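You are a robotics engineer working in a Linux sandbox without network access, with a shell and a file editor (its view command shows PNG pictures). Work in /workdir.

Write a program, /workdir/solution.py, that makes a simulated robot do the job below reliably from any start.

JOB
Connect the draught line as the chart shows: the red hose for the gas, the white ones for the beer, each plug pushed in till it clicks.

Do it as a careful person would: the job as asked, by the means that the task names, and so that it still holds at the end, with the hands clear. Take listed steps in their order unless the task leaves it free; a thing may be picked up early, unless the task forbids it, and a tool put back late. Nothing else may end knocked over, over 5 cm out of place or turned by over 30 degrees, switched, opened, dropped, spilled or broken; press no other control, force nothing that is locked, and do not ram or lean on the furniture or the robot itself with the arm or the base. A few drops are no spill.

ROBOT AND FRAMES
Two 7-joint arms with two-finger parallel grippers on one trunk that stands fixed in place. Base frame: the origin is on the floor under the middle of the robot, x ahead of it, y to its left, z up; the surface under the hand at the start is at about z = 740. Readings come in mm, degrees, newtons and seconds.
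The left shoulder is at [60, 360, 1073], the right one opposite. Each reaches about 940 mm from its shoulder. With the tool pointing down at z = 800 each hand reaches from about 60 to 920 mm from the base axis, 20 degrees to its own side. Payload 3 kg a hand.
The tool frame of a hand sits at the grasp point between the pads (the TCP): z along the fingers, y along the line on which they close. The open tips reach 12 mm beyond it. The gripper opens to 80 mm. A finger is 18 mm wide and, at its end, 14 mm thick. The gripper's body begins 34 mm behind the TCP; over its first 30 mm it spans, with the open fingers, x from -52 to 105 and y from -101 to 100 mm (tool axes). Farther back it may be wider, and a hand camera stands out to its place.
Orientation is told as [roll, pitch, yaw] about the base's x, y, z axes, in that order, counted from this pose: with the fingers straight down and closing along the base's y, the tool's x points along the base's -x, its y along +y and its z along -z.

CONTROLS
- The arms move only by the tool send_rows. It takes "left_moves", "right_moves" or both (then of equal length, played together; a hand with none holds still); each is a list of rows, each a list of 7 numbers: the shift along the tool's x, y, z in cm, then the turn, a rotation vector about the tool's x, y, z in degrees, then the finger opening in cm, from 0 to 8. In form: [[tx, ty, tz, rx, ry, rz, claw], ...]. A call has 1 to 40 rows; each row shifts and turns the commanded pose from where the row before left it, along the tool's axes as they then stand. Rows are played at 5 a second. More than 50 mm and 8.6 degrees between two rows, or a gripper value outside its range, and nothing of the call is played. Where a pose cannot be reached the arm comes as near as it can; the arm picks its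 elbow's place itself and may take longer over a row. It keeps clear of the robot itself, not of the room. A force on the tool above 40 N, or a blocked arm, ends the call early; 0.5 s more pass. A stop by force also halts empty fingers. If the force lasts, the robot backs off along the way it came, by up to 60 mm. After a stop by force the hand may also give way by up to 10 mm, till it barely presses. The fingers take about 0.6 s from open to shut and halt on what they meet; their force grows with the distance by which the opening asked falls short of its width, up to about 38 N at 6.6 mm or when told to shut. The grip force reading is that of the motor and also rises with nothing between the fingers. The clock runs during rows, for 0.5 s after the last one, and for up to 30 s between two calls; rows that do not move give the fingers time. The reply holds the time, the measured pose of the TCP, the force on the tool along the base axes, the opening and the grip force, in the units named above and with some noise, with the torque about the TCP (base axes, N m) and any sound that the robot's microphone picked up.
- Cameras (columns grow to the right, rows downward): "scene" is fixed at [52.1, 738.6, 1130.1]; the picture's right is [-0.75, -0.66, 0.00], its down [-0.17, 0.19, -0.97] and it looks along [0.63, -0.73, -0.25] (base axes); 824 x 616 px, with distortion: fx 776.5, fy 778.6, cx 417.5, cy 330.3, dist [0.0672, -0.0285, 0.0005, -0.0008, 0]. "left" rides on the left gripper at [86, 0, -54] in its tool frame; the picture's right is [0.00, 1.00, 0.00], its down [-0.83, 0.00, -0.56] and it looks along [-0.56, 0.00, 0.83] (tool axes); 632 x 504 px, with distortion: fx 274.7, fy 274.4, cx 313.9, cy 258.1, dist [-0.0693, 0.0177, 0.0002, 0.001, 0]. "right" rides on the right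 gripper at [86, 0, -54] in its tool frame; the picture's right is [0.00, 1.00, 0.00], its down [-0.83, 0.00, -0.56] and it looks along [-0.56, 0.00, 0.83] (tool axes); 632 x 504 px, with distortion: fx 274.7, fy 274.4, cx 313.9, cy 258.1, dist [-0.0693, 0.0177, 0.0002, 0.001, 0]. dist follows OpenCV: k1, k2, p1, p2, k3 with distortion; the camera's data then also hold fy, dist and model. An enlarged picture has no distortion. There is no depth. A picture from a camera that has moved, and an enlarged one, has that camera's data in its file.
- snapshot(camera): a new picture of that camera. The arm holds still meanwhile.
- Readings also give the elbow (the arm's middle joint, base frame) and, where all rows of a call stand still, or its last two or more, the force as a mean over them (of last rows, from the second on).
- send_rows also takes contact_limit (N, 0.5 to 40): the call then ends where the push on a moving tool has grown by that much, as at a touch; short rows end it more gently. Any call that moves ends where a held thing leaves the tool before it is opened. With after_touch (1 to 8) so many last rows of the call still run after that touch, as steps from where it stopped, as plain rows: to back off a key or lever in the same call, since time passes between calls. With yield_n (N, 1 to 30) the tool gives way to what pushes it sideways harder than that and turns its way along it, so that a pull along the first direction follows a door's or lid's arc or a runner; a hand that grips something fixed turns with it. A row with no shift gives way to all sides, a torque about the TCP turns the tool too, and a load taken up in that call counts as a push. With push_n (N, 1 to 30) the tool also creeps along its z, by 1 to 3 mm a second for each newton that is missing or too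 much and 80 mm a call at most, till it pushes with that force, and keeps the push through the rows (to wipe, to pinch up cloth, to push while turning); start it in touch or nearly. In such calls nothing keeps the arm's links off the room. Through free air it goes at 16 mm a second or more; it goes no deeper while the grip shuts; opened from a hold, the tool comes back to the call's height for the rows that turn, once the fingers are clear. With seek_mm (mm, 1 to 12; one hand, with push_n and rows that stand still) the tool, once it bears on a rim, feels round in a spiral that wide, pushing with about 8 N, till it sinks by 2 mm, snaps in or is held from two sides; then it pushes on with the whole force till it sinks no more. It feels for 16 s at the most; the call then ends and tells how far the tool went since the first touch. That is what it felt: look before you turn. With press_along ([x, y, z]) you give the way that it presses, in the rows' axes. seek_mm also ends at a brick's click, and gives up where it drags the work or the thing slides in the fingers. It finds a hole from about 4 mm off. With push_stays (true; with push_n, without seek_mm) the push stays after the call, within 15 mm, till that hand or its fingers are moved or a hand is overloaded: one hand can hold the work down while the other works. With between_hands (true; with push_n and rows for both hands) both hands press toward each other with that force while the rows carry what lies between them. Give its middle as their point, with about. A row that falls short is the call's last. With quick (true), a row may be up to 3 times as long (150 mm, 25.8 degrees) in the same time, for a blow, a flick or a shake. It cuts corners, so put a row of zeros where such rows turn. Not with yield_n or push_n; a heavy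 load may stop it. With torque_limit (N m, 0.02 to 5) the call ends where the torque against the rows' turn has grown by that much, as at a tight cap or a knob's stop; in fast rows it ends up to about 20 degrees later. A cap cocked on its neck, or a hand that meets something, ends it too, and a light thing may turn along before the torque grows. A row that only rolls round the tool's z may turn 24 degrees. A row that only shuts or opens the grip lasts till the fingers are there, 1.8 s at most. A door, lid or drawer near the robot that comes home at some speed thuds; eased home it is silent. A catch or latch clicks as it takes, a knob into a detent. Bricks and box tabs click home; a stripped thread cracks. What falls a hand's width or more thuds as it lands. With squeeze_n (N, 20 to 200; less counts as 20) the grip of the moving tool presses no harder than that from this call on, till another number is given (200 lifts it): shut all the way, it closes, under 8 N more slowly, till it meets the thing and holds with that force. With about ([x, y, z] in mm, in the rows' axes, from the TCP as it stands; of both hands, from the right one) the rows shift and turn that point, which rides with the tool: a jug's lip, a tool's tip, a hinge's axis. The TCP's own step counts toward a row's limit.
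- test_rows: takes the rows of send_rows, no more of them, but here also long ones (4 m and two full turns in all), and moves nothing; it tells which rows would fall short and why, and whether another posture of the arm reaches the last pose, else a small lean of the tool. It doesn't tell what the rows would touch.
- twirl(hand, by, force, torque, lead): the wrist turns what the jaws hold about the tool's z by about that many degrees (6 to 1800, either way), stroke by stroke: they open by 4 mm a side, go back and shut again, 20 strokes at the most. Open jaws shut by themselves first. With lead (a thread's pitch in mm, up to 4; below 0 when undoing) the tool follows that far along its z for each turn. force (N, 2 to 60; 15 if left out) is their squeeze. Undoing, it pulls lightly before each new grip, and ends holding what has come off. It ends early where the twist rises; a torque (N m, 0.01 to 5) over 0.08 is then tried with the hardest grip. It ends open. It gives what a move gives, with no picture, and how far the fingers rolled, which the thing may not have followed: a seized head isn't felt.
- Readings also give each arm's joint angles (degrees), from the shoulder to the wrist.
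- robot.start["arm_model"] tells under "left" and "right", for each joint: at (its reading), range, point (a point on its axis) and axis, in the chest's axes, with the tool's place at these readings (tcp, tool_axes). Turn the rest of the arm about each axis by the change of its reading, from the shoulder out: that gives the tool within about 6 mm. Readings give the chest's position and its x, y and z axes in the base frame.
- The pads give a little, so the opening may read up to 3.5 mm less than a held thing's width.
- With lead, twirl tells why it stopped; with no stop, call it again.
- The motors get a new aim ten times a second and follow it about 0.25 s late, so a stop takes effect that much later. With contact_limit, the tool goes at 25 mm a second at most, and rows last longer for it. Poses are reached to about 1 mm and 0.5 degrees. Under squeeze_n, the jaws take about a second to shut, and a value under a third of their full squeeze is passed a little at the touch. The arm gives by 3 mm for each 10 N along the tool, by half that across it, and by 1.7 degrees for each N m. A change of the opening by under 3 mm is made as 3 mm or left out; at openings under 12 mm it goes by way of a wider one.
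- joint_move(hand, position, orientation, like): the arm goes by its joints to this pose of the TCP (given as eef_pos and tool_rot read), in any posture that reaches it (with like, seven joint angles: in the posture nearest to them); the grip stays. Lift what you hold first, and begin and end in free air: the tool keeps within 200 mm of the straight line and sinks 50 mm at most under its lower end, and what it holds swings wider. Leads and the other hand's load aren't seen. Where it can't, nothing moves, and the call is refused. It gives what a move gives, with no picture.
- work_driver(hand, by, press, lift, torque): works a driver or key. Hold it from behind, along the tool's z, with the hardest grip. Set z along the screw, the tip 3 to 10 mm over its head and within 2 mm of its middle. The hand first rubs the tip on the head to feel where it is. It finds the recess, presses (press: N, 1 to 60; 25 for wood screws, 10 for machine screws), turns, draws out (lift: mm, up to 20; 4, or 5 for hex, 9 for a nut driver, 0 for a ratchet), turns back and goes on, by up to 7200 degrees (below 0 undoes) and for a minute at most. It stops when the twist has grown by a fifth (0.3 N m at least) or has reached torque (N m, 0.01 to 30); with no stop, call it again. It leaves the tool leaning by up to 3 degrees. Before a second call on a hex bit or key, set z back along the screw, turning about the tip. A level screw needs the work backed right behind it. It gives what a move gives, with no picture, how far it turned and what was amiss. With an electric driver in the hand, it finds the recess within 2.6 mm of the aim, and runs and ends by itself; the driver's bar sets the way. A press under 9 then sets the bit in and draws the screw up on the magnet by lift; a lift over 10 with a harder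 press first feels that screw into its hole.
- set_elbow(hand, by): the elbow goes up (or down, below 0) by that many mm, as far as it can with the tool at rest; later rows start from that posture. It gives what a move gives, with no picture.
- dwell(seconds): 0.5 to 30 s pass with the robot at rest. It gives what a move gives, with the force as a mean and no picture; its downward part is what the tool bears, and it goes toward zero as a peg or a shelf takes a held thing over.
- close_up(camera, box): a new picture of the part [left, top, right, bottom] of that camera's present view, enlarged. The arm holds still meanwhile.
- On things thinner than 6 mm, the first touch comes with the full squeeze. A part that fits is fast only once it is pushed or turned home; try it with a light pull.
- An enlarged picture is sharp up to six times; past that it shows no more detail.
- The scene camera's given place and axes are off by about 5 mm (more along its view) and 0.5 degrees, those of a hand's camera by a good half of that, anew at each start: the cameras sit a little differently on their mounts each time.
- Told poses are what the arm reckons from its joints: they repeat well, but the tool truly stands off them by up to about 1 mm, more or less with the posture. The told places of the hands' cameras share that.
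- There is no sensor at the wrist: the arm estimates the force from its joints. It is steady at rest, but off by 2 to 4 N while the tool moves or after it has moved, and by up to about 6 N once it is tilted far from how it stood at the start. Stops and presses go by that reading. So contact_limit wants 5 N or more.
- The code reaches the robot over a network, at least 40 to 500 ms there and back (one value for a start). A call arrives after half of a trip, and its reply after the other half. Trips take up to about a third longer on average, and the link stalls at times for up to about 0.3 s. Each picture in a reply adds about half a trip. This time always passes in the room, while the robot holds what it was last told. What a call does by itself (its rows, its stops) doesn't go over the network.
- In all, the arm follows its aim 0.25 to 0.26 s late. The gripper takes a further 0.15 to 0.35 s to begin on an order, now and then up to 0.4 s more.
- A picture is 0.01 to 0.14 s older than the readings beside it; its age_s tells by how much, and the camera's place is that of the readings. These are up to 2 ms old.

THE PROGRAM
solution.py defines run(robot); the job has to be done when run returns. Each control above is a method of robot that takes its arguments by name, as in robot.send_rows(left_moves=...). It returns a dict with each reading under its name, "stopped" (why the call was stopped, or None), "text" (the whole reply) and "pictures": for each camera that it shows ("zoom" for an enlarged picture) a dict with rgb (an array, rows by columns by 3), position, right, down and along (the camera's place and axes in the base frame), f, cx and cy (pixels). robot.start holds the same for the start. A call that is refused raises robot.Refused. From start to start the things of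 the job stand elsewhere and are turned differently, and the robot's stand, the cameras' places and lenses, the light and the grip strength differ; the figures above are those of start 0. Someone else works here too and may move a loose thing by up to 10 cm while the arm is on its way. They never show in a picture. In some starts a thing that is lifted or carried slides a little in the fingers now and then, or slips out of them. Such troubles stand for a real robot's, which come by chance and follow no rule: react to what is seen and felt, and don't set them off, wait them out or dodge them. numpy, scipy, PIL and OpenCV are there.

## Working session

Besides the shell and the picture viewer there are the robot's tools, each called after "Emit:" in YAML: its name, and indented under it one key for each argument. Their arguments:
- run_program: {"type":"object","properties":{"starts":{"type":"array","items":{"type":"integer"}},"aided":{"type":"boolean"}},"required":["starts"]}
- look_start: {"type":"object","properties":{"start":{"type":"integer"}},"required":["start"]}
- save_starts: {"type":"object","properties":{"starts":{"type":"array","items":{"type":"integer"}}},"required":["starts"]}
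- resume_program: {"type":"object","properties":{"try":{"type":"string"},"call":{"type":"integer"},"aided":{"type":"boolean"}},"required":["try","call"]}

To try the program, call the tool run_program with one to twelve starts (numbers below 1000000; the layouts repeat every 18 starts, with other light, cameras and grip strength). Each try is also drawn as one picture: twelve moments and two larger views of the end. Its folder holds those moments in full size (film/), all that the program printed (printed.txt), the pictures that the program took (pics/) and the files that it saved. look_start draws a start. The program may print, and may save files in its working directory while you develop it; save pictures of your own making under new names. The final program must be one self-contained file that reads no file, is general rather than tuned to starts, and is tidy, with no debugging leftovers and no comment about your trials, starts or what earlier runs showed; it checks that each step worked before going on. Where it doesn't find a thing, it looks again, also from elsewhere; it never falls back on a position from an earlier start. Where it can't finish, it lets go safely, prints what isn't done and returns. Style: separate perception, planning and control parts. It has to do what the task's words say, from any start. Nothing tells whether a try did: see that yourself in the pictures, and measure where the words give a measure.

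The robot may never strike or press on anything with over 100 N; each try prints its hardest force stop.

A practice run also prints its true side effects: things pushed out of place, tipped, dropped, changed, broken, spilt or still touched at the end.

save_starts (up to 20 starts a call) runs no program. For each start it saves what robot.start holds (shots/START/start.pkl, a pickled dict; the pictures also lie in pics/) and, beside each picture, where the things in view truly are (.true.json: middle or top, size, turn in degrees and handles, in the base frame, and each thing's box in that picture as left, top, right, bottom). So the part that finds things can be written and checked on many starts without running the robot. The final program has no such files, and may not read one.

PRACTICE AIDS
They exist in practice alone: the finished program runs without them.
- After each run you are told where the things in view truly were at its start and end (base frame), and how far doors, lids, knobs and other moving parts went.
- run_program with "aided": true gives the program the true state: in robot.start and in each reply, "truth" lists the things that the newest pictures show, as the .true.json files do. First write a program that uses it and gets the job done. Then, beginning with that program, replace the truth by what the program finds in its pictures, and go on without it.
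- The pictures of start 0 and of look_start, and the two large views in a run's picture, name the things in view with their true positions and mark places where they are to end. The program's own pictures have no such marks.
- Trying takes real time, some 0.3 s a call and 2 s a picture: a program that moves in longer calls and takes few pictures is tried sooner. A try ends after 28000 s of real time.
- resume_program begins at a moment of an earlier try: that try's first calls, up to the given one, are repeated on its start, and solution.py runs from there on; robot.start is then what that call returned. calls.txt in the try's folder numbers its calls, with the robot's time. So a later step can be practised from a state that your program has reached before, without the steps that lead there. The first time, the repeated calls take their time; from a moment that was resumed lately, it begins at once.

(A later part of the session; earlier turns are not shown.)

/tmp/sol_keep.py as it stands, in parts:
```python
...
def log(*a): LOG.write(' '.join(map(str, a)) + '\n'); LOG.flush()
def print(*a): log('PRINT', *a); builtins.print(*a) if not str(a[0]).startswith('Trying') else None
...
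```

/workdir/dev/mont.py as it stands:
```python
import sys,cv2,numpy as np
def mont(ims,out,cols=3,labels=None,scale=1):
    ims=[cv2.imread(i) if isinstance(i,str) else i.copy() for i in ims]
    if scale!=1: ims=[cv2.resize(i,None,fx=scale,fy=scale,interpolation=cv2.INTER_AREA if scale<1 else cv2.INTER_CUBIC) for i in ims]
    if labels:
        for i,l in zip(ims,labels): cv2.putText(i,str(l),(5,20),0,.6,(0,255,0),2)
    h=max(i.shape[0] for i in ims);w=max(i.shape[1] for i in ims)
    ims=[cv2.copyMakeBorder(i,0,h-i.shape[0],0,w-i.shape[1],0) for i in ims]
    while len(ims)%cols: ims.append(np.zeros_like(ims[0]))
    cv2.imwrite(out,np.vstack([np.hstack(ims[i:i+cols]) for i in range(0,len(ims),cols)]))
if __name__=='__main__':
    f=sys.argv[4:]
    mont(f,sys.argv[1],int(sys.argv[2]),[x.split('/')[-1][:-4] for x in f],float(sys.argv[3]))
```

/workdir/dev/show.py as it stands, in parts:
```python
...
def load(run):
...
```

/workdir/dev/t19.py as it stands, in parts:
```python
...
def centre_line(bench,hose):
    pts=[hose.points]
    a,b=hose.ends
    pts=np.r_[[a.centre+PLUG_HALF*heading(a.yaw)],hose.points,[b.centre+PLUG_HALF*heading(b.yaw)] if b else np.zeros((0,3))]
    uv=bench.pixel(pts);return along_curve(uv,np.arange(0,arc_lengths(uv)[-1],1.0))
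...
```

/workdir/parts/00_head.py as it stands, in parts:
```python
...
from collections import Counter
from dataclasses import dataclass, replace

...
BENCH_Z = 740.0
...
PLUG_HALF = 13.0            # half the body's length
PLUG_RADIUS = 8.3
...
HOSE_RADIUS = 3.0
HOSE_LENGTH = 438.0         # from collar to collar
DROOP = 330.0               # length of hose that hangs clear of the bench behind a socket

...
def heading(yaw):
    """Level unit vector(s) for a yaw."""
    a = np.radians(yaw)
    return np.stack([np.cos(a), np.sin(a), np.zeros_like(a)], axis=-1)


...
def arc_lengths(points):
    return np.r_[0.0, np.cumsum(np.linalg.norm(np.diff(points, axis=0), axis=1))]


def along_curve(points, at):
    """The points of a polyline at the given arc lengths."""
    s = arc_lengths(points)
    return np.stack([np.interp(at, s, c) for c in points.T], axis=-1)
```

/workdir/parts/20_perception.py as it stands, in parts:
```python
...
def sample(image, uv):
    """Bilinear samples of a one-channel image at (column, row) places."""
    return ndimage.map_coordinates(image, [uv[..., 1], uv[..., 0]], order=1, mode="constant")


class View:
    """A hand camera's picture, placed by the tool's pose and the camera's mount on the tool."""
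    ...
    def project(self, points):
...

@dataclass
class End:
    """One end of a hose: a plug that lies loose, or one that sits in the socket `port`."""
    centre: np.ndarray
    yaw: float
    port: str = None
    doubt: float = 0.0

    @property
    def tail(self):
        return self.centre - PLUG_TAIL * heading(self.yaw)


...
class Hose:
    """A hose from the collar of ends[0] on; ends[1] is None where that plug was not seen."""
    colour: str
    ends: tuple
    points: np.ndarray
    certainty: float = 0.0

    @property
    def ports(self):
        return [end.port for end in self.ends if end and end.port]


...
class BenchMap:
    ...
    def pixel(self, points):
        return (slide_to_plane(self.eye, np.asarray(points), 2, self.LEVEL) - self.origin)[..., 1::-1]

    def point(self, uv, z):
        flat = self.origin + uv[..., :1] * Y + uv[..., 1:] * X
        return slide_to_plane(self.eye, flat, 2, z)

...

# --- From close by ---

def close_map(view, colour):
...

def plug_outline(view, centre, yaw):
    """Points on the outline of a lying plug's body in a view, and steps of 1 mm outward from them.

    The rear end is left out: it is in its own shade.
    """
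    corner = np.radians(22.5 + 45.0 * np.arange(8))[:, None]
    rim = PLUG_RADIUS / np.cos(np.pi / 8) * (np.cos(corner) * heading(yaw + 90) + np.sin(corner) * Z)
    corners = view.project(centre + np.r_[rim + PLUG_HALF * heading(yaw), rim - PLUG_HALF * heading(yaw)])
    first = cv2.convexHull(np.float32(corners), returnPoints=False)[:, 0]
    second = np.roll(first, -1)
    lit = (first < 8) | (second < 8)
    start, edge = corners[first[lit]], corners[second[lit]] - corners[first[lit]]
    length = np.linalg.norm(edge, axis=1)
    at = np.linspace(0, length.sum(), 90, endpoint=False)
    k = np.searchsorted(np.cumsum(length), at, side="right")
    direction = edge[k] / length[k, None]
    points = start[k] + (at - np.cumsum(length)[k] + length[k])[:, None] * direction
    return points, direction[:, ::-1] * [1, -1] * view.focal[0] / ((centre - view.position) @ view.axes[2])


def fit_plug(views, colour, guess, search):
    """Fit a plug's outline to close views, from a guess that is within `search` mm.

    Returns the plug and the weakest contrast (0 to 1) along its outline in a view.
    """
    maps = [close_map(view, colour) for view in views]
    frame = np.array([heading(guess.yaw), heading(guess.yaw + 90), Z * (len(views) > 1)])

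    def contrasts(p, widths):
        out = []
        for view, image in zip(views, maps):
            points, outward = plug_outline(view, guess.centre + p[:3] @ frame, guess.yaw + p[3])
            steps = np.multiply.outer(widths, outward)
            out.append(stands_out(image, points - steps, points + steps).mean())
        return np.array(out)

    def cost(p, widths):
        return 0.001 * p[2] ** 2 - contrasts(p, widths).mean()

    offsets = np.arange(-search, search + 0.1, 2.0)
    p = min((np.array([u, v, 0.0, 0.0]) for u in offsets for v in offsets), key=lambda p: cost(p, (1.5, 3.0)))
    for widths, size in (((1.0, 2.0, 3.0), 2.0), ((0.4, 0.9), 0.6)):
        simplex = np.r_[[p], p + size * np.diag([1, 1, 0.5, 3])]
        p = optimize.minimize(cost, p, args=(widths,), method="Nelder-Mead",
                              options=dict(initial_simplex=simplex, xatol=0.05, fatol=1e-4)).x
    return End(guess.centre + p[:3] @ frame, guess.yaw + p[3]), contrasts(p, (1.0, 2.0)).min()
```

```bash
cd /workdir && cp -r parts old/parts_v2 && export OMP_NUM_THREADS=1 && python3 - <<'EOF'
import re
def sub(path, old, new, count=1):
    s=open(path).read()
    assert s.count(old)>=1, (path, old[:60])
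    open(path,'w').write(s.replace(old,new) if count==0 else s.replace(old,new,count))
H,P='parts/00_head.py','parts/20_perception.py'
sub(H,'HOSE_LENGTH = 438.0 ','HOSE_LENGTH = 434.0 ')
sub(H,'DROOP = 330.0 ','DROOP = 250.0 ')
sub(H,'from dataclasses import dataclass, replace','from dataclasses import dataclass, field, replace')
sub(P,'''    port: str = None
    doubt: float = 0.0

    @property
    def tail(self):''','''    port: str = None
    doubt: float = 0.0
    pitch: float = 0.0
    pinned: bool = False    # the hose's other half lies across this one

    @property
    def tail(self):''')
sub(P,'''@dataclass
class Hose:''','''@dataclass(eq=False)
class Hose:''')
sub(P,'''    certainty: float = 0.0

    @property
    def ports''','''    certainty: float = 0.0
    beneath: set = field(default_factory=set)   # the hoses that lie across this one

    @property
    def ports''')
sub(P,'''# --- From close by ---
''','''def centre_line(bench, hose):
    """Pixels along the middle of a hose and its plugs, 1 mm apart."""
    first, last = ([end.centre + PLUG_HALF * heading(end.yaw)] if end else [] for end in hose.ends)
    pixels = bench.pixel([*first, *hose.points, *last])
    return along_curve(pixels, np.arange(0, arc_lengths(pixels)[-1], 1.0))


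def roughness(bench, pixels):
    """How much the colour changes along a line; where hoses cross, the upper one is the smoother."""
    across = np.gradient(pixels, axis=0)[:, ::-1] * [1, -1]
    shades = [np.mean([sample(bench.image[..., c], pixels + k * across) for k in (-1, 0, 1)], axis=0) for c in range(3)]
    return np.abs(np.diff(np.log(np.add(shades, 0.1)))).sum()


def note_crossings(bench, hoses):
    """Find out what lies on top wherever a hose crosses another one or itself."""
    lines = {hose: centre_line(bench, hose) for hose in hoses}
    for first, second in itertools.combinations_with_replacement(hoses, 2):
        ours, theirs = lines[first], lines[second]
        if first is second:
            ours, theirs = ours[:len(ours) // 2 - 15], ours[len(ours) // 2 + 15:]
        if min(len(ours), len(theirs)) < 2:
            continue
        gaps = cKDTree(theirs).query(ours)[0]
        for (stretch,) in ndimage.find_objects(ndimage.label(gaps < 7)[0]):
            crossing = theirs[cKDTree(ours[stretch]).query(theirs)[0] < 7]
            if gaps[stretch].min() > 2 or min(len(ours[stretch]), len(crossing)) < 2:
                continue
            first_on_top = roughness(bench, ours[stretch]) < roughness(bench, crossing)
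            if first is not second:
                lower, upper = (second, first) if first_on_top else (first, second)
                lower.beneath.add(upper)
            elif first.ends[int(first_on_top)]:
                first.ends[int(first_on_top)].pinned = True


def find_strays(bench, hoses, area):
    """Points of hose or plug on the bench that belong to no trace."""
    seen = ndimage.binary_erosion(np.maximum(*bench.maps.values()) > 0.6)
    pixels = np.argwhere(seen[::3, ::3])[:, ::-1] * 3.0
    for hose in hoses:
        pixels = pixels[cKDTree(centre_line(bench, hose)).query(pixels)[0] > 18]
    points = bench.point(pixels, BENCH_Z + HOSE_RADIUS)
    front, right, left = area
    return points[(points[:, 0] > front + 5) & (points[:, 0] < bench.face_x - 8)
                  & (points[:, 1] > right + 5) & (points[:, 1] < left - 8)]


# --- From close by ---
''')
sub(P,'''def plug_outline(view, centre, yaw):''','''def plug_outline(view, centre, yaw, pitch):''')
sub(P,'''    rim = PLUG_RADIUS / np.cos(np.pi / 8) * (np.cos(corner) * heading(yaw + 90) + np.sin(corner) * Z)
    corners = view.project(centre + np.r_[rim + PLUG_HALF * heading(yaw), rim - PLUG_HALF * heading(yaw)])
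''','''    ahead, left, up = Rotation.from_euler("ZY", [yaw, -pitch], degrees=True).as_matrix().T
    rim = PLUG_RADIUS / np.cos(np.pi / 8) * (np.cos(corner) * left + np.sin(corner) * up)
    corners = view.project(centre + np.r_[rim + PLUG_HALF * ahead, rim - PLUG_HALF * ahead])
''')
sub(P,'''    frame = np.array([heading(guess.yaw), heading(guess.yaw + 90), Z * (len(views) > 1)])
''','''    in_space = len(views) > 1
    frame = np.array([heading(guess.yaw), heading(guess.yaw + 90), Z * in_space])
''')
sub(P,'''guess.yaw + p[3])
            steps''','''guess.yaw + p[3], p[4] * in_space)
            steps''')
sub(P,'''        return 0.001 * p[2] ** 2 - contrasts(p, widths).mean()''','''        return 0.0005 * p[2] ** 2 + 0.0001 * p[4] ** 2 - contrasts(p, widths).mean()''')
sub(P,'np.array([u, v, 0.0, 0.0])','np.array([u, v, 0.0, 0.0, 0.0])')
sub(P,'np.diag([1, 1, 0.5, 3])','np.diag([1, 1, 0.5, 3, 2])')
sub(P,'''    return End(guess.centre + p[:3] @ frame, guess.yaw + p[3]), contrasts''','''    return End(guess.centre + p[:3] @ frame, guess.yaw + p[3], pitch=p[4]), contrasts''')
EOF
cat > dev/t20.py <<'EOF'
exec(open('/workdir/dev/lib.py').read())
for run in sys.argv[1:]:
    R=pickle.load(open(run+'/rec.pkl','rb'))['rec'];mounts={}
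    L=[l for l in open(run+'/log.txt') if l.startswith('MOVE') or 'first touch' in l];T=[]
    for l in L:
        if l.startswith('MOVE'): T.append('')
        else: T[-1]+=l.split('first touch: ')[1].split(']')[0]+'] '
    n=-1;side=None
    for k,r in enumerate(R):
        if r[0]=='scene': mounts[side or 'left']=r[1]['mount']
        if r[0]=='move': n+=1;side=r[1]['grip']['side'];g=r[1]['grip']
        if r[0]=='fit' and R[k-1][0]=='fit' and g['port']:
            m=next(x[1]['mount'] for x in R[k:] if x[0]=='scene') if any(x[0]=='scene' for x in R[k:]) else None
            if m is None: continue
            V=[View(*x[1][0],m) for x in (R[k-1],r)]
            t=time.time();p,q=fit_plug(V,r[2],End(**r[3]),2)
            print(run[-7:],g['port'],'z %.1f pitch %.1f tip %.1f q %.2f'%(p.centre[2]-748.3,p.pitch,p.centre[2]-748.3+29*np.sin(np.radians(p.pitch)),q),T[n],'%.1fs'%(time.time()-t))
EOF
python3 dev/t20.py runs/011_start{0,6,7,11}
```

```text
_start0 COOLER OUT z 0.4 pitch -0.3 tip 0.2 q 0.99 [6.7, 0.2, -0.1]  0.1s
_start0 TAP IN z 0.0 pitch 0.7 tip 0.4 q 0.94 [7.0, 0.1, 0.3]  0.1s
_start0 FILTER OUT z -0.5 pitch -0.2 tip -0.6 q 0.98 [11.7, -0.2, 0.5]  0.1s
_start0 COOLER IN z 0.2 pitch -0.6 tip -0.1 q 0.99 [11.0, 0.1, 0.4]  0.1s
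_start0 CO2 OUT z 0.7 pitch -3.0 tip -0.8 q 1.00 [6.6, 0.0, 0.0] [11.0, 0.0, 0.0]  0.1s
_start0 KEG GAS z 2.8 pitch -3.1 tip 1.2 q 1.00 [8.6, -0.7, -4.6]  0.1s
_start0 KEG BEER z -0.0 pitch 0.2 tip 0.1 q 0.96 [11.3, -0.1, 0.2]  0.1s
_start0 FILTER IN z -0.1 pitch 0.4 tip 0.1 q 0.96 [11.2, -0.3, 0.3]  0.1s
_start6 CO2 OUT z -0.1 pitch -0.8 tip -0.5 q 1.00 [13.0, -0.5, 0.6]  0.1s
_start6 KEG GAS z 1.0 pitch -2.8 tip -0.4 q 1.00 [11.5, 0.0, 0.0]  0.1s
_start6 FILTER OUT z 1.2 pitch -0.2 tip 1.1 q 0.99 [0.9, -8.2, -5.9] [0.1, 5.8, -2.4]  0.1s
_start6 FILTER IN z 1.3 pitch -4.6 tip -1.0 q 0.89 [12.2, 0.0, 0.7]  0.1s
_start6 FILTER OUT z 0.2 pitch 0.7 tip 0.5 q 0.99 [11.2, 0.0, 0.6]  0.1s
_start6 COOLER IN z 1.1 pitch -1.1 tip 0.5 q 0.98 [11.0, 0.6, 0.4]  0.1s
_start7 TAP IN z 1.2 pitch -2.1 tip 0.2 q 0.99 [12.0, 0.0, 0.0]  0.1s
_start7 COOLER OUT z 1.3 pitch -2.4 tip 0.1 q 0.99 [4.6, 0.2, -0.2]  0.1s
_start7 FILTER OUT z 0.3 pitch -0.1 tip 0.2 q 0.99 [12.3, 0.3, 0.5]  0.1s
_start7 COOLER IN z 0.8 pitch -0.9 tip 0.3 q 0.99 [11.4, 0.5, -0.2]  0.1s
start11 COOLER OUT z 0.7 pitch -0.4 tip 0.6 q 0.98 [12.5, 0.0, 0.4]  0.1s
start11 TAP IN z 1.5 pitch -1.2 tip 0.9 q 0.70 [15.7, -0.7, -1.9]  0.1s
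start11 COOLER IN z 1.4 pitch -0.8 tip 1.0 q 0.98  0.1s
start11 CO2 OUT z 2.8 pitch -8.6 tip -1.5 q 1.00 [11.5, -0.6, 0.1]  0.1s
start11 KEG GAS z 2.6 pitch -4.7 tip 0.2 q 1.00 [17.2, 0.7, -0.9]  0.1s
start11 COOLER IN z 1.8 pitch -2.1 tip 0.8 q 0.97 [11.2, 0.2, 0.6]  0.1s
start11 COOLER IN z 3.9 pitch -9.5 tip -0.9 q 0.95 [12.8, 0.4, -0.9] [15.6, -0.1, -3.1]  0.1s
```

```bash
cd /workdir && wc -l parts/*.py dev/*.py && cat parts/00_head.py
```

```text
    84 parts/00_head.py
   573 parts/20_perception.py
   631 parts/30_planning.py
   241 parts/40_control.py
   142 parts/50_job.py
    58 dev/base.py
    27 dev/cal.py
    32 dev/cam.py
    27 dev/e1.py
    21 dev/e2.py
    20 dev/e3.py
    34 dev/e4.py
    34 dev/e5.py
    54 dev/e6.py
    28 dev/kin.py
    28 dev/lib.py
    13 dev/mont.py
    23 dev/show.py
    52 dev/sim.py
    11 dev/stereo.py
    19 dev/t1.py
    14 dev/t10.py
    12 dev/t11.py
    17 dev/t12.py
     9 dev/t13.py
     7 dev/t14.py
    13 dev/t15.py
    17 dev/t16.py
    25 dev/t17.py
    16 dev/t18.py
    31 dev/t19.py
    16 dev/t2.py
    17 dev/t20.py
    13 dev/t3.py
    22 dev/t4.py
    52 dev/t5.py
    13 dev/t6.py
    29 dev/t7.py
    25 dev/t8.py
    14 dev/t9.py
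    48 dev/wrap.py
  2562 total
"""Connect the draught line as the chart on the wall shows.

Perception finds the sockets, the plugs and the run of each hose with the hand cameras.
Planning picks the next plug to push in, or a hose to pull clear, with a model of the hand
and of a hose that slides on the bench. Control carries that out and checks it.
Lengths are in mm and angles in degrees, in the base frame, unless said otherwise.
"""
import copy
import itertools
from collections import Counter
from dataclasses import dataclass, field, replace

import cv2
import numpy as np
from scipy import ndimage, optimize
from scipy.spatial import cKDTree
from scipy.spatial.transform import Rotation

CHART = (("red", "CO2 OUT", "KEG GAS"),
         ("white", "KEG BEER", "FILTER IN"),
         ("white", "FILTER OUT", "COOLER IN"),
         ("white", "COOLER OUT", "TAP IN"))
# An appliance is known by its colour and its number of sockets; they are named left to right.
PORTS = {("black", 1): ("CO2 OUT",),
         ("black", 2): ("KEG GAS", "KEG BEER"),
         ("red", 2): ("COOLER IN", "COOLER OUT"),
         ("blue", 2): ("FILTER IN", "FILTER OUT"),
         ("wood", 1): ("TAP IN",)}
COLOUR_OF = {port: colour for colour, *ports in CHART for port in ports}
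MATE_OF = {a: b for _, *ports in CHART for a, b in (ports, ports[::-1])}

BENCH_Z = 740.0
RING_RADII = (7.6, 11.0)    # the grey ring round a socket
# A plug is measured along its axis from the middle of its eight-sided body.
PLUG_HALF = 13.0            # half the body's length
PLUG_RADIUS = 8.3
PLUG_TIP = 29.0             # end of the metal stem
PLUG_TAIL = 24.0            # end of the collar, where the hose begins
HOSE_RADIUS = 3.0
HOSE_LENGTH = 434.0         # from collar to collar
DROOP = 250.0               # length of hose that hangs clear of the bench behind a socket

X, Y, Z = np.eye(3)
FINGERS_DOWN = np.diag([-1.0, 1.0, -1.0])


class Trouble(Exception):
    """A step did not work out."""


def ramp(value, low, high):
    return np.clip((value - low) / (high - low), 0.0, 1.0)


def heading(yaw):
    """Level unit vector(s) for a yaw."""
    a = np.radians(yaw)
    return np.stack([np.cos(a), np.sin(a), np.zeros_like(a)], axis=-1)


def yaw_of(v):
    return np.degrees(np.arctan2(v[..., 1], v[..., 0]))


def wrap(angle):
    return (angle + 180.0) % 360.0 - 180.0


def hand_axes(yaw, tilt=0.0, roll=0.0):
    """Tool axes with the fingers tilted toward `yaw` and rolled about that direction."""
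    angles = np.stack(np.broadcast_arrays(yaw, roll, np.negative(tilt)), axis=-1)
    turn = Rotation.from_euler("ZXY", angles.reshape(-1, 3), degrees=True).as_matrix()
    return turn.reshape(angles.shape + (3,)) @ FINGERS_DOWN


def arc_lengths(points):
    return np.r_[0.0, np.cumsum(np.linalg.norm(np.diff(points, axis=0), axis=1))]


def along_curve(points, at):
    """The points of a polyline at the given arc lengths."""
    s = arc_lengths(points)
    return np.stack([np.interp(at, s, c) for c in points.T], axis=-1)
```

```bash
cd /workdir && cat parts/30_planning.py | sed -n 1,420p
```

```text
# ---------------------------------------------------------------------------------------------
# Planning
# ---------------------------------------------------------------------------------------------

# --- The arm and the hand ---

class Arm:
    """Kinematics of one arm, from the model that the robot tells."""
    FLANGE, WRIST_OFFSET = 207.0, 88.0

    def __init__(self, start, side):
        model, chest = start["arm_model"][side], np.array(start["chest position"])
        self.sign = 1 if side == "right" else -1
        self.home, self.ranges = np.array(model["at"], float), np.array(model["range"], float)
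        self.points, self.tcp = np.array(model["point"]) + chest, np.array(model["tcp"]) + chest
        self.joint_axes = np.array(model["axis"]) / np.linalg.norm(model["axis"], axis=1, keepdims=True)
        self.tool_axes = np.array(model["tool_axes"], float).T

    def swing(self, places):
        return self.sign * yaw_of(places - self.points[0])

    def within_range(self, yaws):
        """The same yaws, wound the way that the wrist can turn."""
        return wrap(yaws - 75 * self.sign) + 75 * self.sign

    def strain(self, places, axes, yaws):
        """A quick guess at how hard poses are to reach: 0 is easy, 1 and more is out of range."""
        flange = places - self.FLANGE * axes[..., 2]
        way = np.einsum("...i,...ij->...j", self.points[0] - flange, axes)
        span = np.hypot(np.hypot(way[..., 0], way[..., 1]) - self.WRIST_OFFSET, way[..., 2])
        twist = np.abs(self.swing(places) - self.sign * yaws - self.ranges[6].mean()) - np.ptp(self.ranges[6]) / 2
        return np.maximum.reduce([0 * span, (span - 640) / 65, (300 - span) / 85, (twist + 55) / 45])

    def forward(self, posture):
        turns = Rotation.from_rotvec(self.joint_axes * (posture - self.home)[:, None], degrees=True).as_matrix()
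        turn, shift = np.eye(3), np.zeros(3)
        for joint, point in zip(turns, self.points):
            turn, shift = turn @ joint, shift + turn @ (point - joint @ point)
        return turn @ self.tcp + shift, turn @ self.tool_axes

    def posture(self, place, axes, yaw):
        """Joint angles for a pose, with the elbow as upright as may be, and by how much they miss it."""
        def residuals(posture):
            tcp, tool_axes = self.forward(posture)
            return np.r_[place - tcp, 200 * (axes - tool_axes).ravel(), 0.03 * posture[2], 0.01 * posture[4]]

        low, high = self.ranges[:, 0] + 4, self.ranges[:, 1] - 4
        swing = self.swing(place)
        guess = np.clip([swing, 20, 0, 110, 0, 50, swing - self.sign * yaw], low + 1, high - 1)
        fit = optimize.least_squares(residuals, guess, bounds=(low, high), ftol=1e-3, max_nfev=30)
        return fit.x, np.linalg.norm(fit.fun[:-2])


def box(middle, half, lean=0.0):
    return np.array(middle, float), np.array(half, float), Rotation.from_euler("y", lean, degrees=True).as_matrix()


CAMERA_BOX = box((92.5, 0, -69), (12.5, 13, 15), -34)
HAND_BOXES = (box((0, 0, -40), (13, 101, 6)),              # underside of the body
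              box((0, 0, -73), (22, 101, 28)),             # body
              box((-37, 0, -66), (15, 15, 22)),            # bracket on its front
              box((0, 0, -165), (46, 46, 55)),             # wrist
              CAMERA_BOX)
HAND_CORNERS = np.concatenate([middle + (np.array(list(itertools.product((-1, 1), repeat=3))) * half) @ lean.T
                               for middle, half, lean in HAND_BOXES])
FINGER_TIP, FINGER_HALF_WIDTH, FINGER_THICKNESS = 12.5, 9.0, 14.0
CLUTTER_TOP = BENCH_Z + 175


def finger_box(opening):
    """The space that the open fingers take or close on."""
    return box((0, 0, FINGER_TIP - 27), (FINGER_HALF_WIDTH, opening / 2 + FINGER_THICKNESS, 27))


def gap_to_balls(boxes, places, axes, balls):
    """Least gap between boxes in the tool frame and balls (x, y, z, radius), for each pose."""
    local = np.float32(balls[..., :3] - places[..., None, :]) @ np.float32(axes)
    gaps = []
    for middle, half, lean in boxes:
        beyond = np.abs((local - np.float32(middle)) @ np.float32(lean)) - np.float32(half)
        gaps.append(np.linalg.norm(np.maximum(beyond, 0), axis=-1) + np.minimum(beyond.max(axis=-1), 0))
    return (np.min(gaps, axis=0) - balls[..., 3]).min(axis=-1, initial=100.0)


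def plug_balls(end):
    along = np.array([-28.0, -19.0, -9.0, 0.0, 9.0, 18.0, 25.0])
    return np.c_[end.centre + np.outer(along, heading(end.yaw)), [3.0, 5.0, 9.0, 9.0, 9.0, 4.0, 4.0]]


def hose_balls(hose):
    points = along_curve(hose.points, np.arange(0, arc_lengths(hose.points)[-1], 8.0))
    return np.concatenate([np.c_[points, np.full(len(points), HOSE_RADIUS)]]
                          + [plug_balls(end) for end in hose.ends if end and not end.port])


@dataclass
class Scene:
    """What the last look at the bench showed."""
    sockets: dict
    area: tuple
    hoses: list
    taken: tuple

    @property
    def face_x(self):
        return min(place[0] for place in self.sockets.values())

    def firm_gap(self, places, axes, face=True):
        """Least gap between the hand and what does not give: appliances, seated plugs, things at the side."""
        corners = places[..., None, :] + HAND_CORNERS @ np.swapaxes(axes, -1, -2)
        taper = 0.3 * np.maximum(corners[..., 2] - (BENCH_Z + 100), 0)
        gap = np.maximum(self.area[2] + taper - corners[..., 1], corners[..., 2] - CLUTTER_TOP)
        if face:
            gap = np.minimum(gap, self.face_x - corners[..., 0])
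        seated = np.reshape([plug_balls(seated_end(p, self.sockets[p]))[:5] for p in self.taken], (-1, 4))
        return np.minimum(gap.min(axis=-1), gap_to_balls(HAND_BOXES + (finger_box(PLUG_OPENING),), places, axes, seated))


# --- A hose that slides on the bench ---

LINKS = np.r_[PLUG_TIP + PLUG_TAIL, np.full(20, HOSE_LENGTH / 20), PLUG_TIP + PLUG_TAIL]
STATIONS = np.r_[0.0, np.cumsum(LINKS)]
PLUG_LINKS = (0, len(LINKS) - 1)
FRICTION = np.r_[160.0, 170.0, LINKS[2:-1], 170.0, 160.0]    # on each node, that of 1 mm of hose being 1
STIFFNESS = 235.0 ** 3                                       # against bending, in the same units
BALL_STATIONS = np.linspace(4, STATIONS[-1] - 4, 55)
BALL_SHARES = np.array([np.interp(BALL_STATIONS, STATIONS, row) for row in np.eye(len(STATIONS))]).T
BALL_RADII = np.where(np.abs(np.minimum(BALL_STATIONS, BALL_STATIONS[::-1]) - PLUG_TIP) < PLUG_HALF, 9.0, 4.0)


def chain_of(hose):
    """The hose from above as a chain of LINKS from tip to tip; a stretch out of sight goes on straight."""
    points = hose.points[:, :2]
    first, last = hose.ends
    if last is None:
        onward = heading(yaw_of(points[-1] - points[-min(4, len(points))]))[:2]
        points = np.r_[points, [points[-1] + onward * max(HOSE_LENGTH - arc_lengths(points)[-1], 1.0)]]
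    else:
        onward = heading(last.yaw)[:2]
    nodes = along_curve(points, np.linspace(0, arc_lengths(points)[-1], len(LINKS) - 1))
    return np.r_[[nodes[0] + LINKS[0] * heading(first.yaw)[:2]], nodes, [nodes[-1] + LINKS[-1] * onward]]


def link_yaws(chains):
    return np.degrees(np.unwrap(np.radians(yaw_of(np.diff(chains, axis=-2)))))


def chain_balls(chains, link=None):
    """Balls along chains that lie on the bench, leaving out those near `link`."""
    kept = np.full(len(BALL_STATIONS), True)
    if link is not None:
        kept = (BALL_STATIONS < STATIONS[link] - 45) | (BALL_STATIONS > STATIONS[link + 1] + 45)
    places = BALL_SHARES[kept] @ chains
    return np.concatenate([places, np.broadcast_to(np.c_[BENCH_Z + BALL_RADII, BALL_RADII][kept], places.shape)], axis=-1)


def slide(chain, friction, pinned, targets, walls, stiffness):
    """Slow motion of a springy chain with dry friction, for a batch of moves.

    At rest the chain makes a half turn. `pinned` (step, move, node) tells which nodes follow
    `targets`; no node passes its greatest x and y in `walls`. Returns the nodes after each step.
    """
    count = len(LINKS)
    angles = np.radians(link_yaws(chain))
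    state = np.tile(np.r_[chain[0], angles], (pinned.shape[1], 1))
    turn = angles[-1] - angles[0]
    rest = np.r_[0.0, 0.0, angles + np.linspace(0, np.copysign(np.pi, turn) - turn, count)]
    bends = np.c_[np.zeros((count - 1, 2)), np.diff(np.eye(count), axis=0)]
    springs = np.r_[2.0, np.ones(count - 3), 2.0] / LINKS[1]
    bending = np.reshape(stiffness, (-1, 1, 1)) * (bends.T * springs @ bends)
    moved_first = np.r_[0, 0, 1:count + 1]
    shared_first = np.maximum.outer(moved_first, moved_first)
    diagonal = np.arange(2, count + 2)

    def unfold():
        links = LINKS[:, None] * np.stack([np.cos(state[:, 2:]), np.sin(state[:, 2:])], axis=-1)
        return np.cumsum(np.concatenate([state[:, None, :2], links], axis=1), axis=1), links

    def beyond(values):
        return np.cumsum(values[:, ::-1], axis=1)[:, ::-1]

    nodes, links = unfold()
    slip, history = np.ones(pinned.shape[1:]), []
    for drag, pins, target, wall in zip(friction, pinned, targets, walls):
        before = nodes
        goal = np.where(pins[..., None], target, before)
        for _ in range(4):
            hold = np.where(pins, 3e4, drag / np.maximum(slip, 0.1))[..., None]
            contact = 1000.0 * (nodes > wall)
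            force = beyond(hold * (goal - nodes) + contact * (wall - nodes))[:, moved_first]
            weight = beyond(hold + contact)
            lever = np.concatenate([np.broadcast_to(np.eye(2), (len(state), 2, 2)), links[..., ::-1] * [-1, 1]], axis=1)
            system = bending + sum(lever[:, :, None, c] * lever[:, None, :, c] * weight[:, shared_first, c] for c in (0, 1))
            system[:, diagonal, diagonal] += 200.0 + np.clip((force[:, 2:] * links).sum(axis=2), 0, 1e6)
            push = (lever * force).sum(axis=2) - (bending @ (state - rest)[..., None])[..., 0]
            step = np.linalg.solve(system, push[..., None])[..., 0]
            state = state + step * 0.5 / np.maximum(np.abs(step[:, 2:]).max(axis=1, keepdims=True), 0.5)
            nodes, links = unfold()
            slip = np.linalg.norm(nodes - before, axis=2)
        history.append(nodes)
    return np.array(history)


# --- Moves ---

INSERT, PULL, RAKE = "insert", "pull", "rake"
LIFT = {INSERT: 60.0, PULL: 25.0, RAKE: 0.0}
PLUG_OPENING, HOSE_OPENING, RAKE_OPENING = 25.0, 20.0, 80.0
RUN_UP = 42.0       # straight stretch before the stem reaches the socket
HOME = 16.0         # depth of the stem in the socket when it has clicked
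STEPS = 28


@dataclass
class Grip:
    """How a hand takes on a hose.

    It holds a plug in order to insert it in `port`, holds one link of the chain in order to pull
    it along, or rakes the hose away from the appliances with open fingers.
    """
    kind: str
    side: str
    start: np.ndarray   # x, y and yaw of the TCP
    opening: float
    cost: float
    tilt: float = 0.0
    link: int = None
    back: float = 0.0   # how far the TCP is behind the middle of the plug
    port: str = None
    roll: float = 0.0

    @property
    def on_plug(self):
        return self.link in PLUG_LINKS


@dataclass
class Move:
    hose: Hose
    grip: Grip
    controls: np.ndarray    # of a cubic curve in x, y and yaw
    cost: float
    outcome: np.ndarray     # the chain that it should leave
    ports: tuple = ()       # those that the hose is meant for


def floor_height(tilt):
    """Height of the TCP at which the finger tips all but touch the bench."""
    return BENCH_Z + 0.9 + FINGER_TIP * np.cos(np.radians(tilt)) + FINGER_HALF_WIDTH * np.sin(np.radians(tilt))


def floor_poses(starts, tilt):
    places = np.concatenate([starts[..., :2], np.full_like(starts[..., :1], floor_height(tilt))], axis=-1)
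    return places, hand_axes(starts[..., 2], tilt)


def plug_hold(port):
    """Tilt of the hand and the TCP's distance behind the plug's middle; the tall cooler needs more room."""
    return (30.0, 13.0) if port.startswith("COOLER") else (25.0, 6.0)


def path_poses(controls, tilt, roll, lift, steps=STEPS):
    """Places, axes and yaws of the TCP along curves: it rises at once and rolls on the way."""
    t = np.linspace(0, 1, steps + 1)[1:]
    track = np.stack([(1 - t) ** 3, 3 * t * (1 - t) ** 2, 3 * t * t * (1 - t), t ** 3], axis=1) @ controls
    tilt, roll = np.asarray(tilt)[..., None], np.asarray(roll)[..., None]
    height = np.broadcast_to(floor_height(tilt) + lift, track.shape[:-1])
    return (np.concatenate([track[..., :2], height[..., None]], axis=-1),
            hand_axes(track[..., 2], tilt, roll * ramp(t, 0.25, 0.7)), track[..., 2])


def socket_pose(socket, port, roll, depth):
    """Pose of the TCP with the stem of the plug that it holds `depth` deep in the socket."""
    tilt, back = plug_hold(port)
    above = floor_height(tilt) - BENCH_Z - PLUG_RADIUS
    up = Rotation.from_euler("x", roll, degrees=True).apply(Z)
    return socket + above * up + (depth - PLUG_TIP - back) * X, hand_axes(0.0, tilt, roll)


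def roll_for(scene, port):
    """The least roll with which the hand has room at a socket, or None."""
    return next((roll for roll in (0.0, 15.0, -15.0, 28.0, -28.0)
                 if scene.firm_gap(*socket_pose(scene.sockets[port], port, roll, HOME), face=False) > 3), None)


def routes(scene, move):
    """The poses of a move from the grip on: as planned, then with the hand more upright on the way.

    A tilted hand that turns may line up with the forearm, which winds the wrist up.
    """
    grip = move.grip
    place, axes = floor_poses(grip.start, grip.tilt)
    for tilt in (grip.tilt, grip.tilt / 2, 0.0) if grip.kind == INSERT else (grip.tilt,):
        lift = LIFT[grip.kind] + 0.6 * (grip.tilt - tilt)
        places, all_axes, yaws = path_poses(move.controls, tilt, grip.roll, lift, steps=14)
        poses = [(place + lift * Z, axes), (place + lift * Z, hand_axes(grip.start[2], tilt)),
                 *zip(places, all_axes), (places[-1], hand_axes(yaws[-1], grip.tilt, grip.roll))]
        if tilt == grip.tilt or scene.firm_gap(*map(np.array, zip(*poses))).min() > 3:
            yield poses


# --- Choosing the next move ---

BLOCKED = 3.0       # costs are counted roughly in extra moves


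def shortfall(gap, wanted, least):
    """A small cost for less room than is wanted, a large one for less than is needed."""
    return 0.5 * ramp(gap, wanted, least) + (gap < least) * (BLOCKED + (least - gap) / 20)


def strain_cost(strain):
    return 0.8 * np.minimum(strain, 1) ** 2 + (strain > 1) * (BLOCKED + 0.5 * strain)


class Planner:
    """Searches for the best next move with one hose, whose loose plugs are meant for `ports`."""

    def __init__(self, scene, hose, ports, arms, failed, random):
        self.scene, self.hose, self.arms, self.failed, self.random = scene, hose, arms, failed, random
        self.chain = chain_of(hose)
        self.loose = [link for link, end in zip(PLUG_LINKS, hose.ends) if not (end and end.port)]
        self.seated = [link for link in PLUG_LINKS if link not in self.loose]
        self.ports = [port for port in ports if self.leaves_room(port)]
        others = [other for other in scene.hoses if other is not hose]
        self.others = np.concatenate([np.zeros((0, 4))] + [hose_balls(other) for other in others])
        hanging = self.others[:, 2] > BENCH_Z + 15
        self.hanging = self.others[hanging]
        self.lying_tree = cKDTree(np.r_[self.others[~hanging, :2], [[0.0, 0.0]]])
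        self.plug_tree = cKDTree([end.centre[:2] for other in others for end in other.ends
                                  if end and not end.port] + [[0.0, 0.0]])

    def leaves_room(self, port):
        """Whether the hand has room at a socket, and still has at the others once it is taken."""
        after = replace(self.scene, taken=self.scene.taken + (port,))
        return roll_for(self.scene, port) is not None and all(
            roll_for(after, p) is not None or roll_for(self.scene, p) is None for p in COLOUR_OF if p not in after.taken)

    def room_cost(self, starts, tilt, opening, own, spare=0.0):
        """Cost of setting the open hand down at (x, y, yaw); `own` are balls of the hose itself."""
        places, axes = floor_poses(starts, tilt)
        fingers = (finger_box(opening),)
        inside = np.minimum(places[:, 0] - self.scene.area[0], places[:, 1] - self.scene.area[1])
        return (shortfall(self.scene.firm_gap(places, axes), 10 + spare, 3)
                + shortfall(gap_to_balls(fingers, places, axes, self.others), 5 + spare, 0)
                + shortfall(gap_to_balls(fingers, places, axes, own), 4 + spare / 2, 0)
                + 0.6 * ramp(gap_to_balls((CAMERA_BOX,), places, axes, self.others), 3, -5)
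                + shortfall(inside, 10, -5))

    def reach_cost(self, side, starts, tilt):
        return strain_cost(self.arms[side].strain(*floor_poses(starts, tilt), starts[..., 2]))

    def plug_options(self, chains, link, port, second, spare=0.0):
        """(side, start poses, costs) of taking the plug at `link` of each chain to `port`.

        The hose is to run from socket to socket without a loop: for the first plug it has to bend
        toward the other socket, and the `second` has to turn the way that makes it do so.
        """
        tilt, back = plug_hold(port)
        toward_tip = chains if link else chains[:, ::-1]
        yaws = link_yaws(toward_tip)
        bend, yaws = yaws[:, -1] - yaws[:, 0], yaws[:, -1]
        wanted_bend = np.copysign(180.0, self.scene.sockets[MATE_OF[port]][1] - self.scene.sockets[port][1])
        way = heading(yaws)[:, :2]
        places = toward_tip[:, -1] - (PLUG_TIP + back) * way
        crossed = self.lying_tree.query(places[:, None] + np.arange(-25, 36, 12)[:, None] * way[:, None])[0].min(axis=1)
        cost = (self.room_cost(np.c_[places, yaws], tilt, PLUG_OPENING, chain_balls(chains, link), spare)
                + ramp(crossed, 12 + spare / 2, 6) + 2 * BLOCKED * (bend * wanted_bend < 0) * (not second))
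        at_socket = socket_pose(self.scene.sockets[port], port, 0.0, HOME)
        for side, arm in self.arms.items():
            starts = np.c_[places, arm.within_range(yaws)]
            looped = second and np.abs(starts[:, 2] - (bend - wanted_bend)) > 180
            yield side, starts, (cost + BLOCKED * looped + self.reach_cost(side, starts, tilt)
                                 + strain_cost(arm.strain(*at_socket, 0.0)))

    def insert_grips(self):
        for link, port in itertools.product(self.loose, self.ports):
            if self.hose.ends[link > 0]:
                tilt, back = plug_hold(port)
                for side, starts, costs in self.plug_options(self.chain[None], link, port, bool(self.seated)):
                    yield Grip(INSERT, side, starts[0], PLUG_OPENING, costs[0], tilt, link, back, port,
                               roll_for(self.scene, port))

    def pull_grips(self):
        """Grips on a loose plug or on a straight stretch; the pads would flick a bend straight."""
        yaws = link_yaws(self.chain)
        for link in range(len(LINKS)):
            if link in PLUG_LINKS:
                if link in self.seated or not self.hose.ends[link > 0]:
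                    continue
                yaw = yaws[link] + 180 * (link == 0)
                middle = self.chain[-1 if link else 0] - PLUG_TIP * heading(yaw)[:2]
                holds, opening, cost = ((0, 0.0, 0.0), (180, 0.0, 0.0), (0, 25.0, 6.0)), PLUG_OPENING, 0.0
            else:
                if any(abs(STATIONS[link] - STATIONS[seat]) < 170 for seat in self.seated):
                    continue
                yaw, middle = yaws[link], self.chain[link:link + 2].mean(axis=0)
                holds, opening = ((0, 0.0, 0.0), (180, 0.0, 0.0)), HOSE_OPENING
                cost = 0.2 + BLOCKED * ramp(np.abs(np.diff(yaws[link - 1:link + 2])).sum(), 22, 50)
            for flip, tilt, back in holds:
                start = np.r_[middle - back * heading(yaw)[:2], yaw + flip]
                room = self.room_cost(start[None], tilt, opening, chain_balls(self.chain, link))[0]
                for side, arm in self.arms.items():
                    start = np.r_[start[:2], arm.within_range(start[2])]
                    yield Grip(PULL, side, start, opening, cost + room + self.reach_cost(side, start, tilt), tilt, link, back)

    def rake_grips(self):
        """Places for the open fingers just behind a stretch that is too near the appliances to grip."""
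        near = self.chain[self.chain[:, 0] > self.scene.face_x - 125]
        starts = np.reshape([[x + gap, y + aside, 0.0] for x, y in near for gap in (19, 25) for aside in (-40, 0, 40)], (-1, 3))
        for tilt in (0.0, 12.0) if len(near) else ():
            room = 0.3 + tilt / 60 + self.room_cost(starts, tilt, RAKE_OPENING, chain_balls(self.chain))
            for side in self.arms:
                for start, cost in zip(starts, room + self.reach_cost(side, starts, tilt)):
                    yield Grip(RAKE, side, start, RAKE_OPENING, cost, tilt)

    def simulate(self, grips, places, yaws, stiffness):
        """Play moves of one kind on the model: the path, then the push into the socket or the letting go.
```

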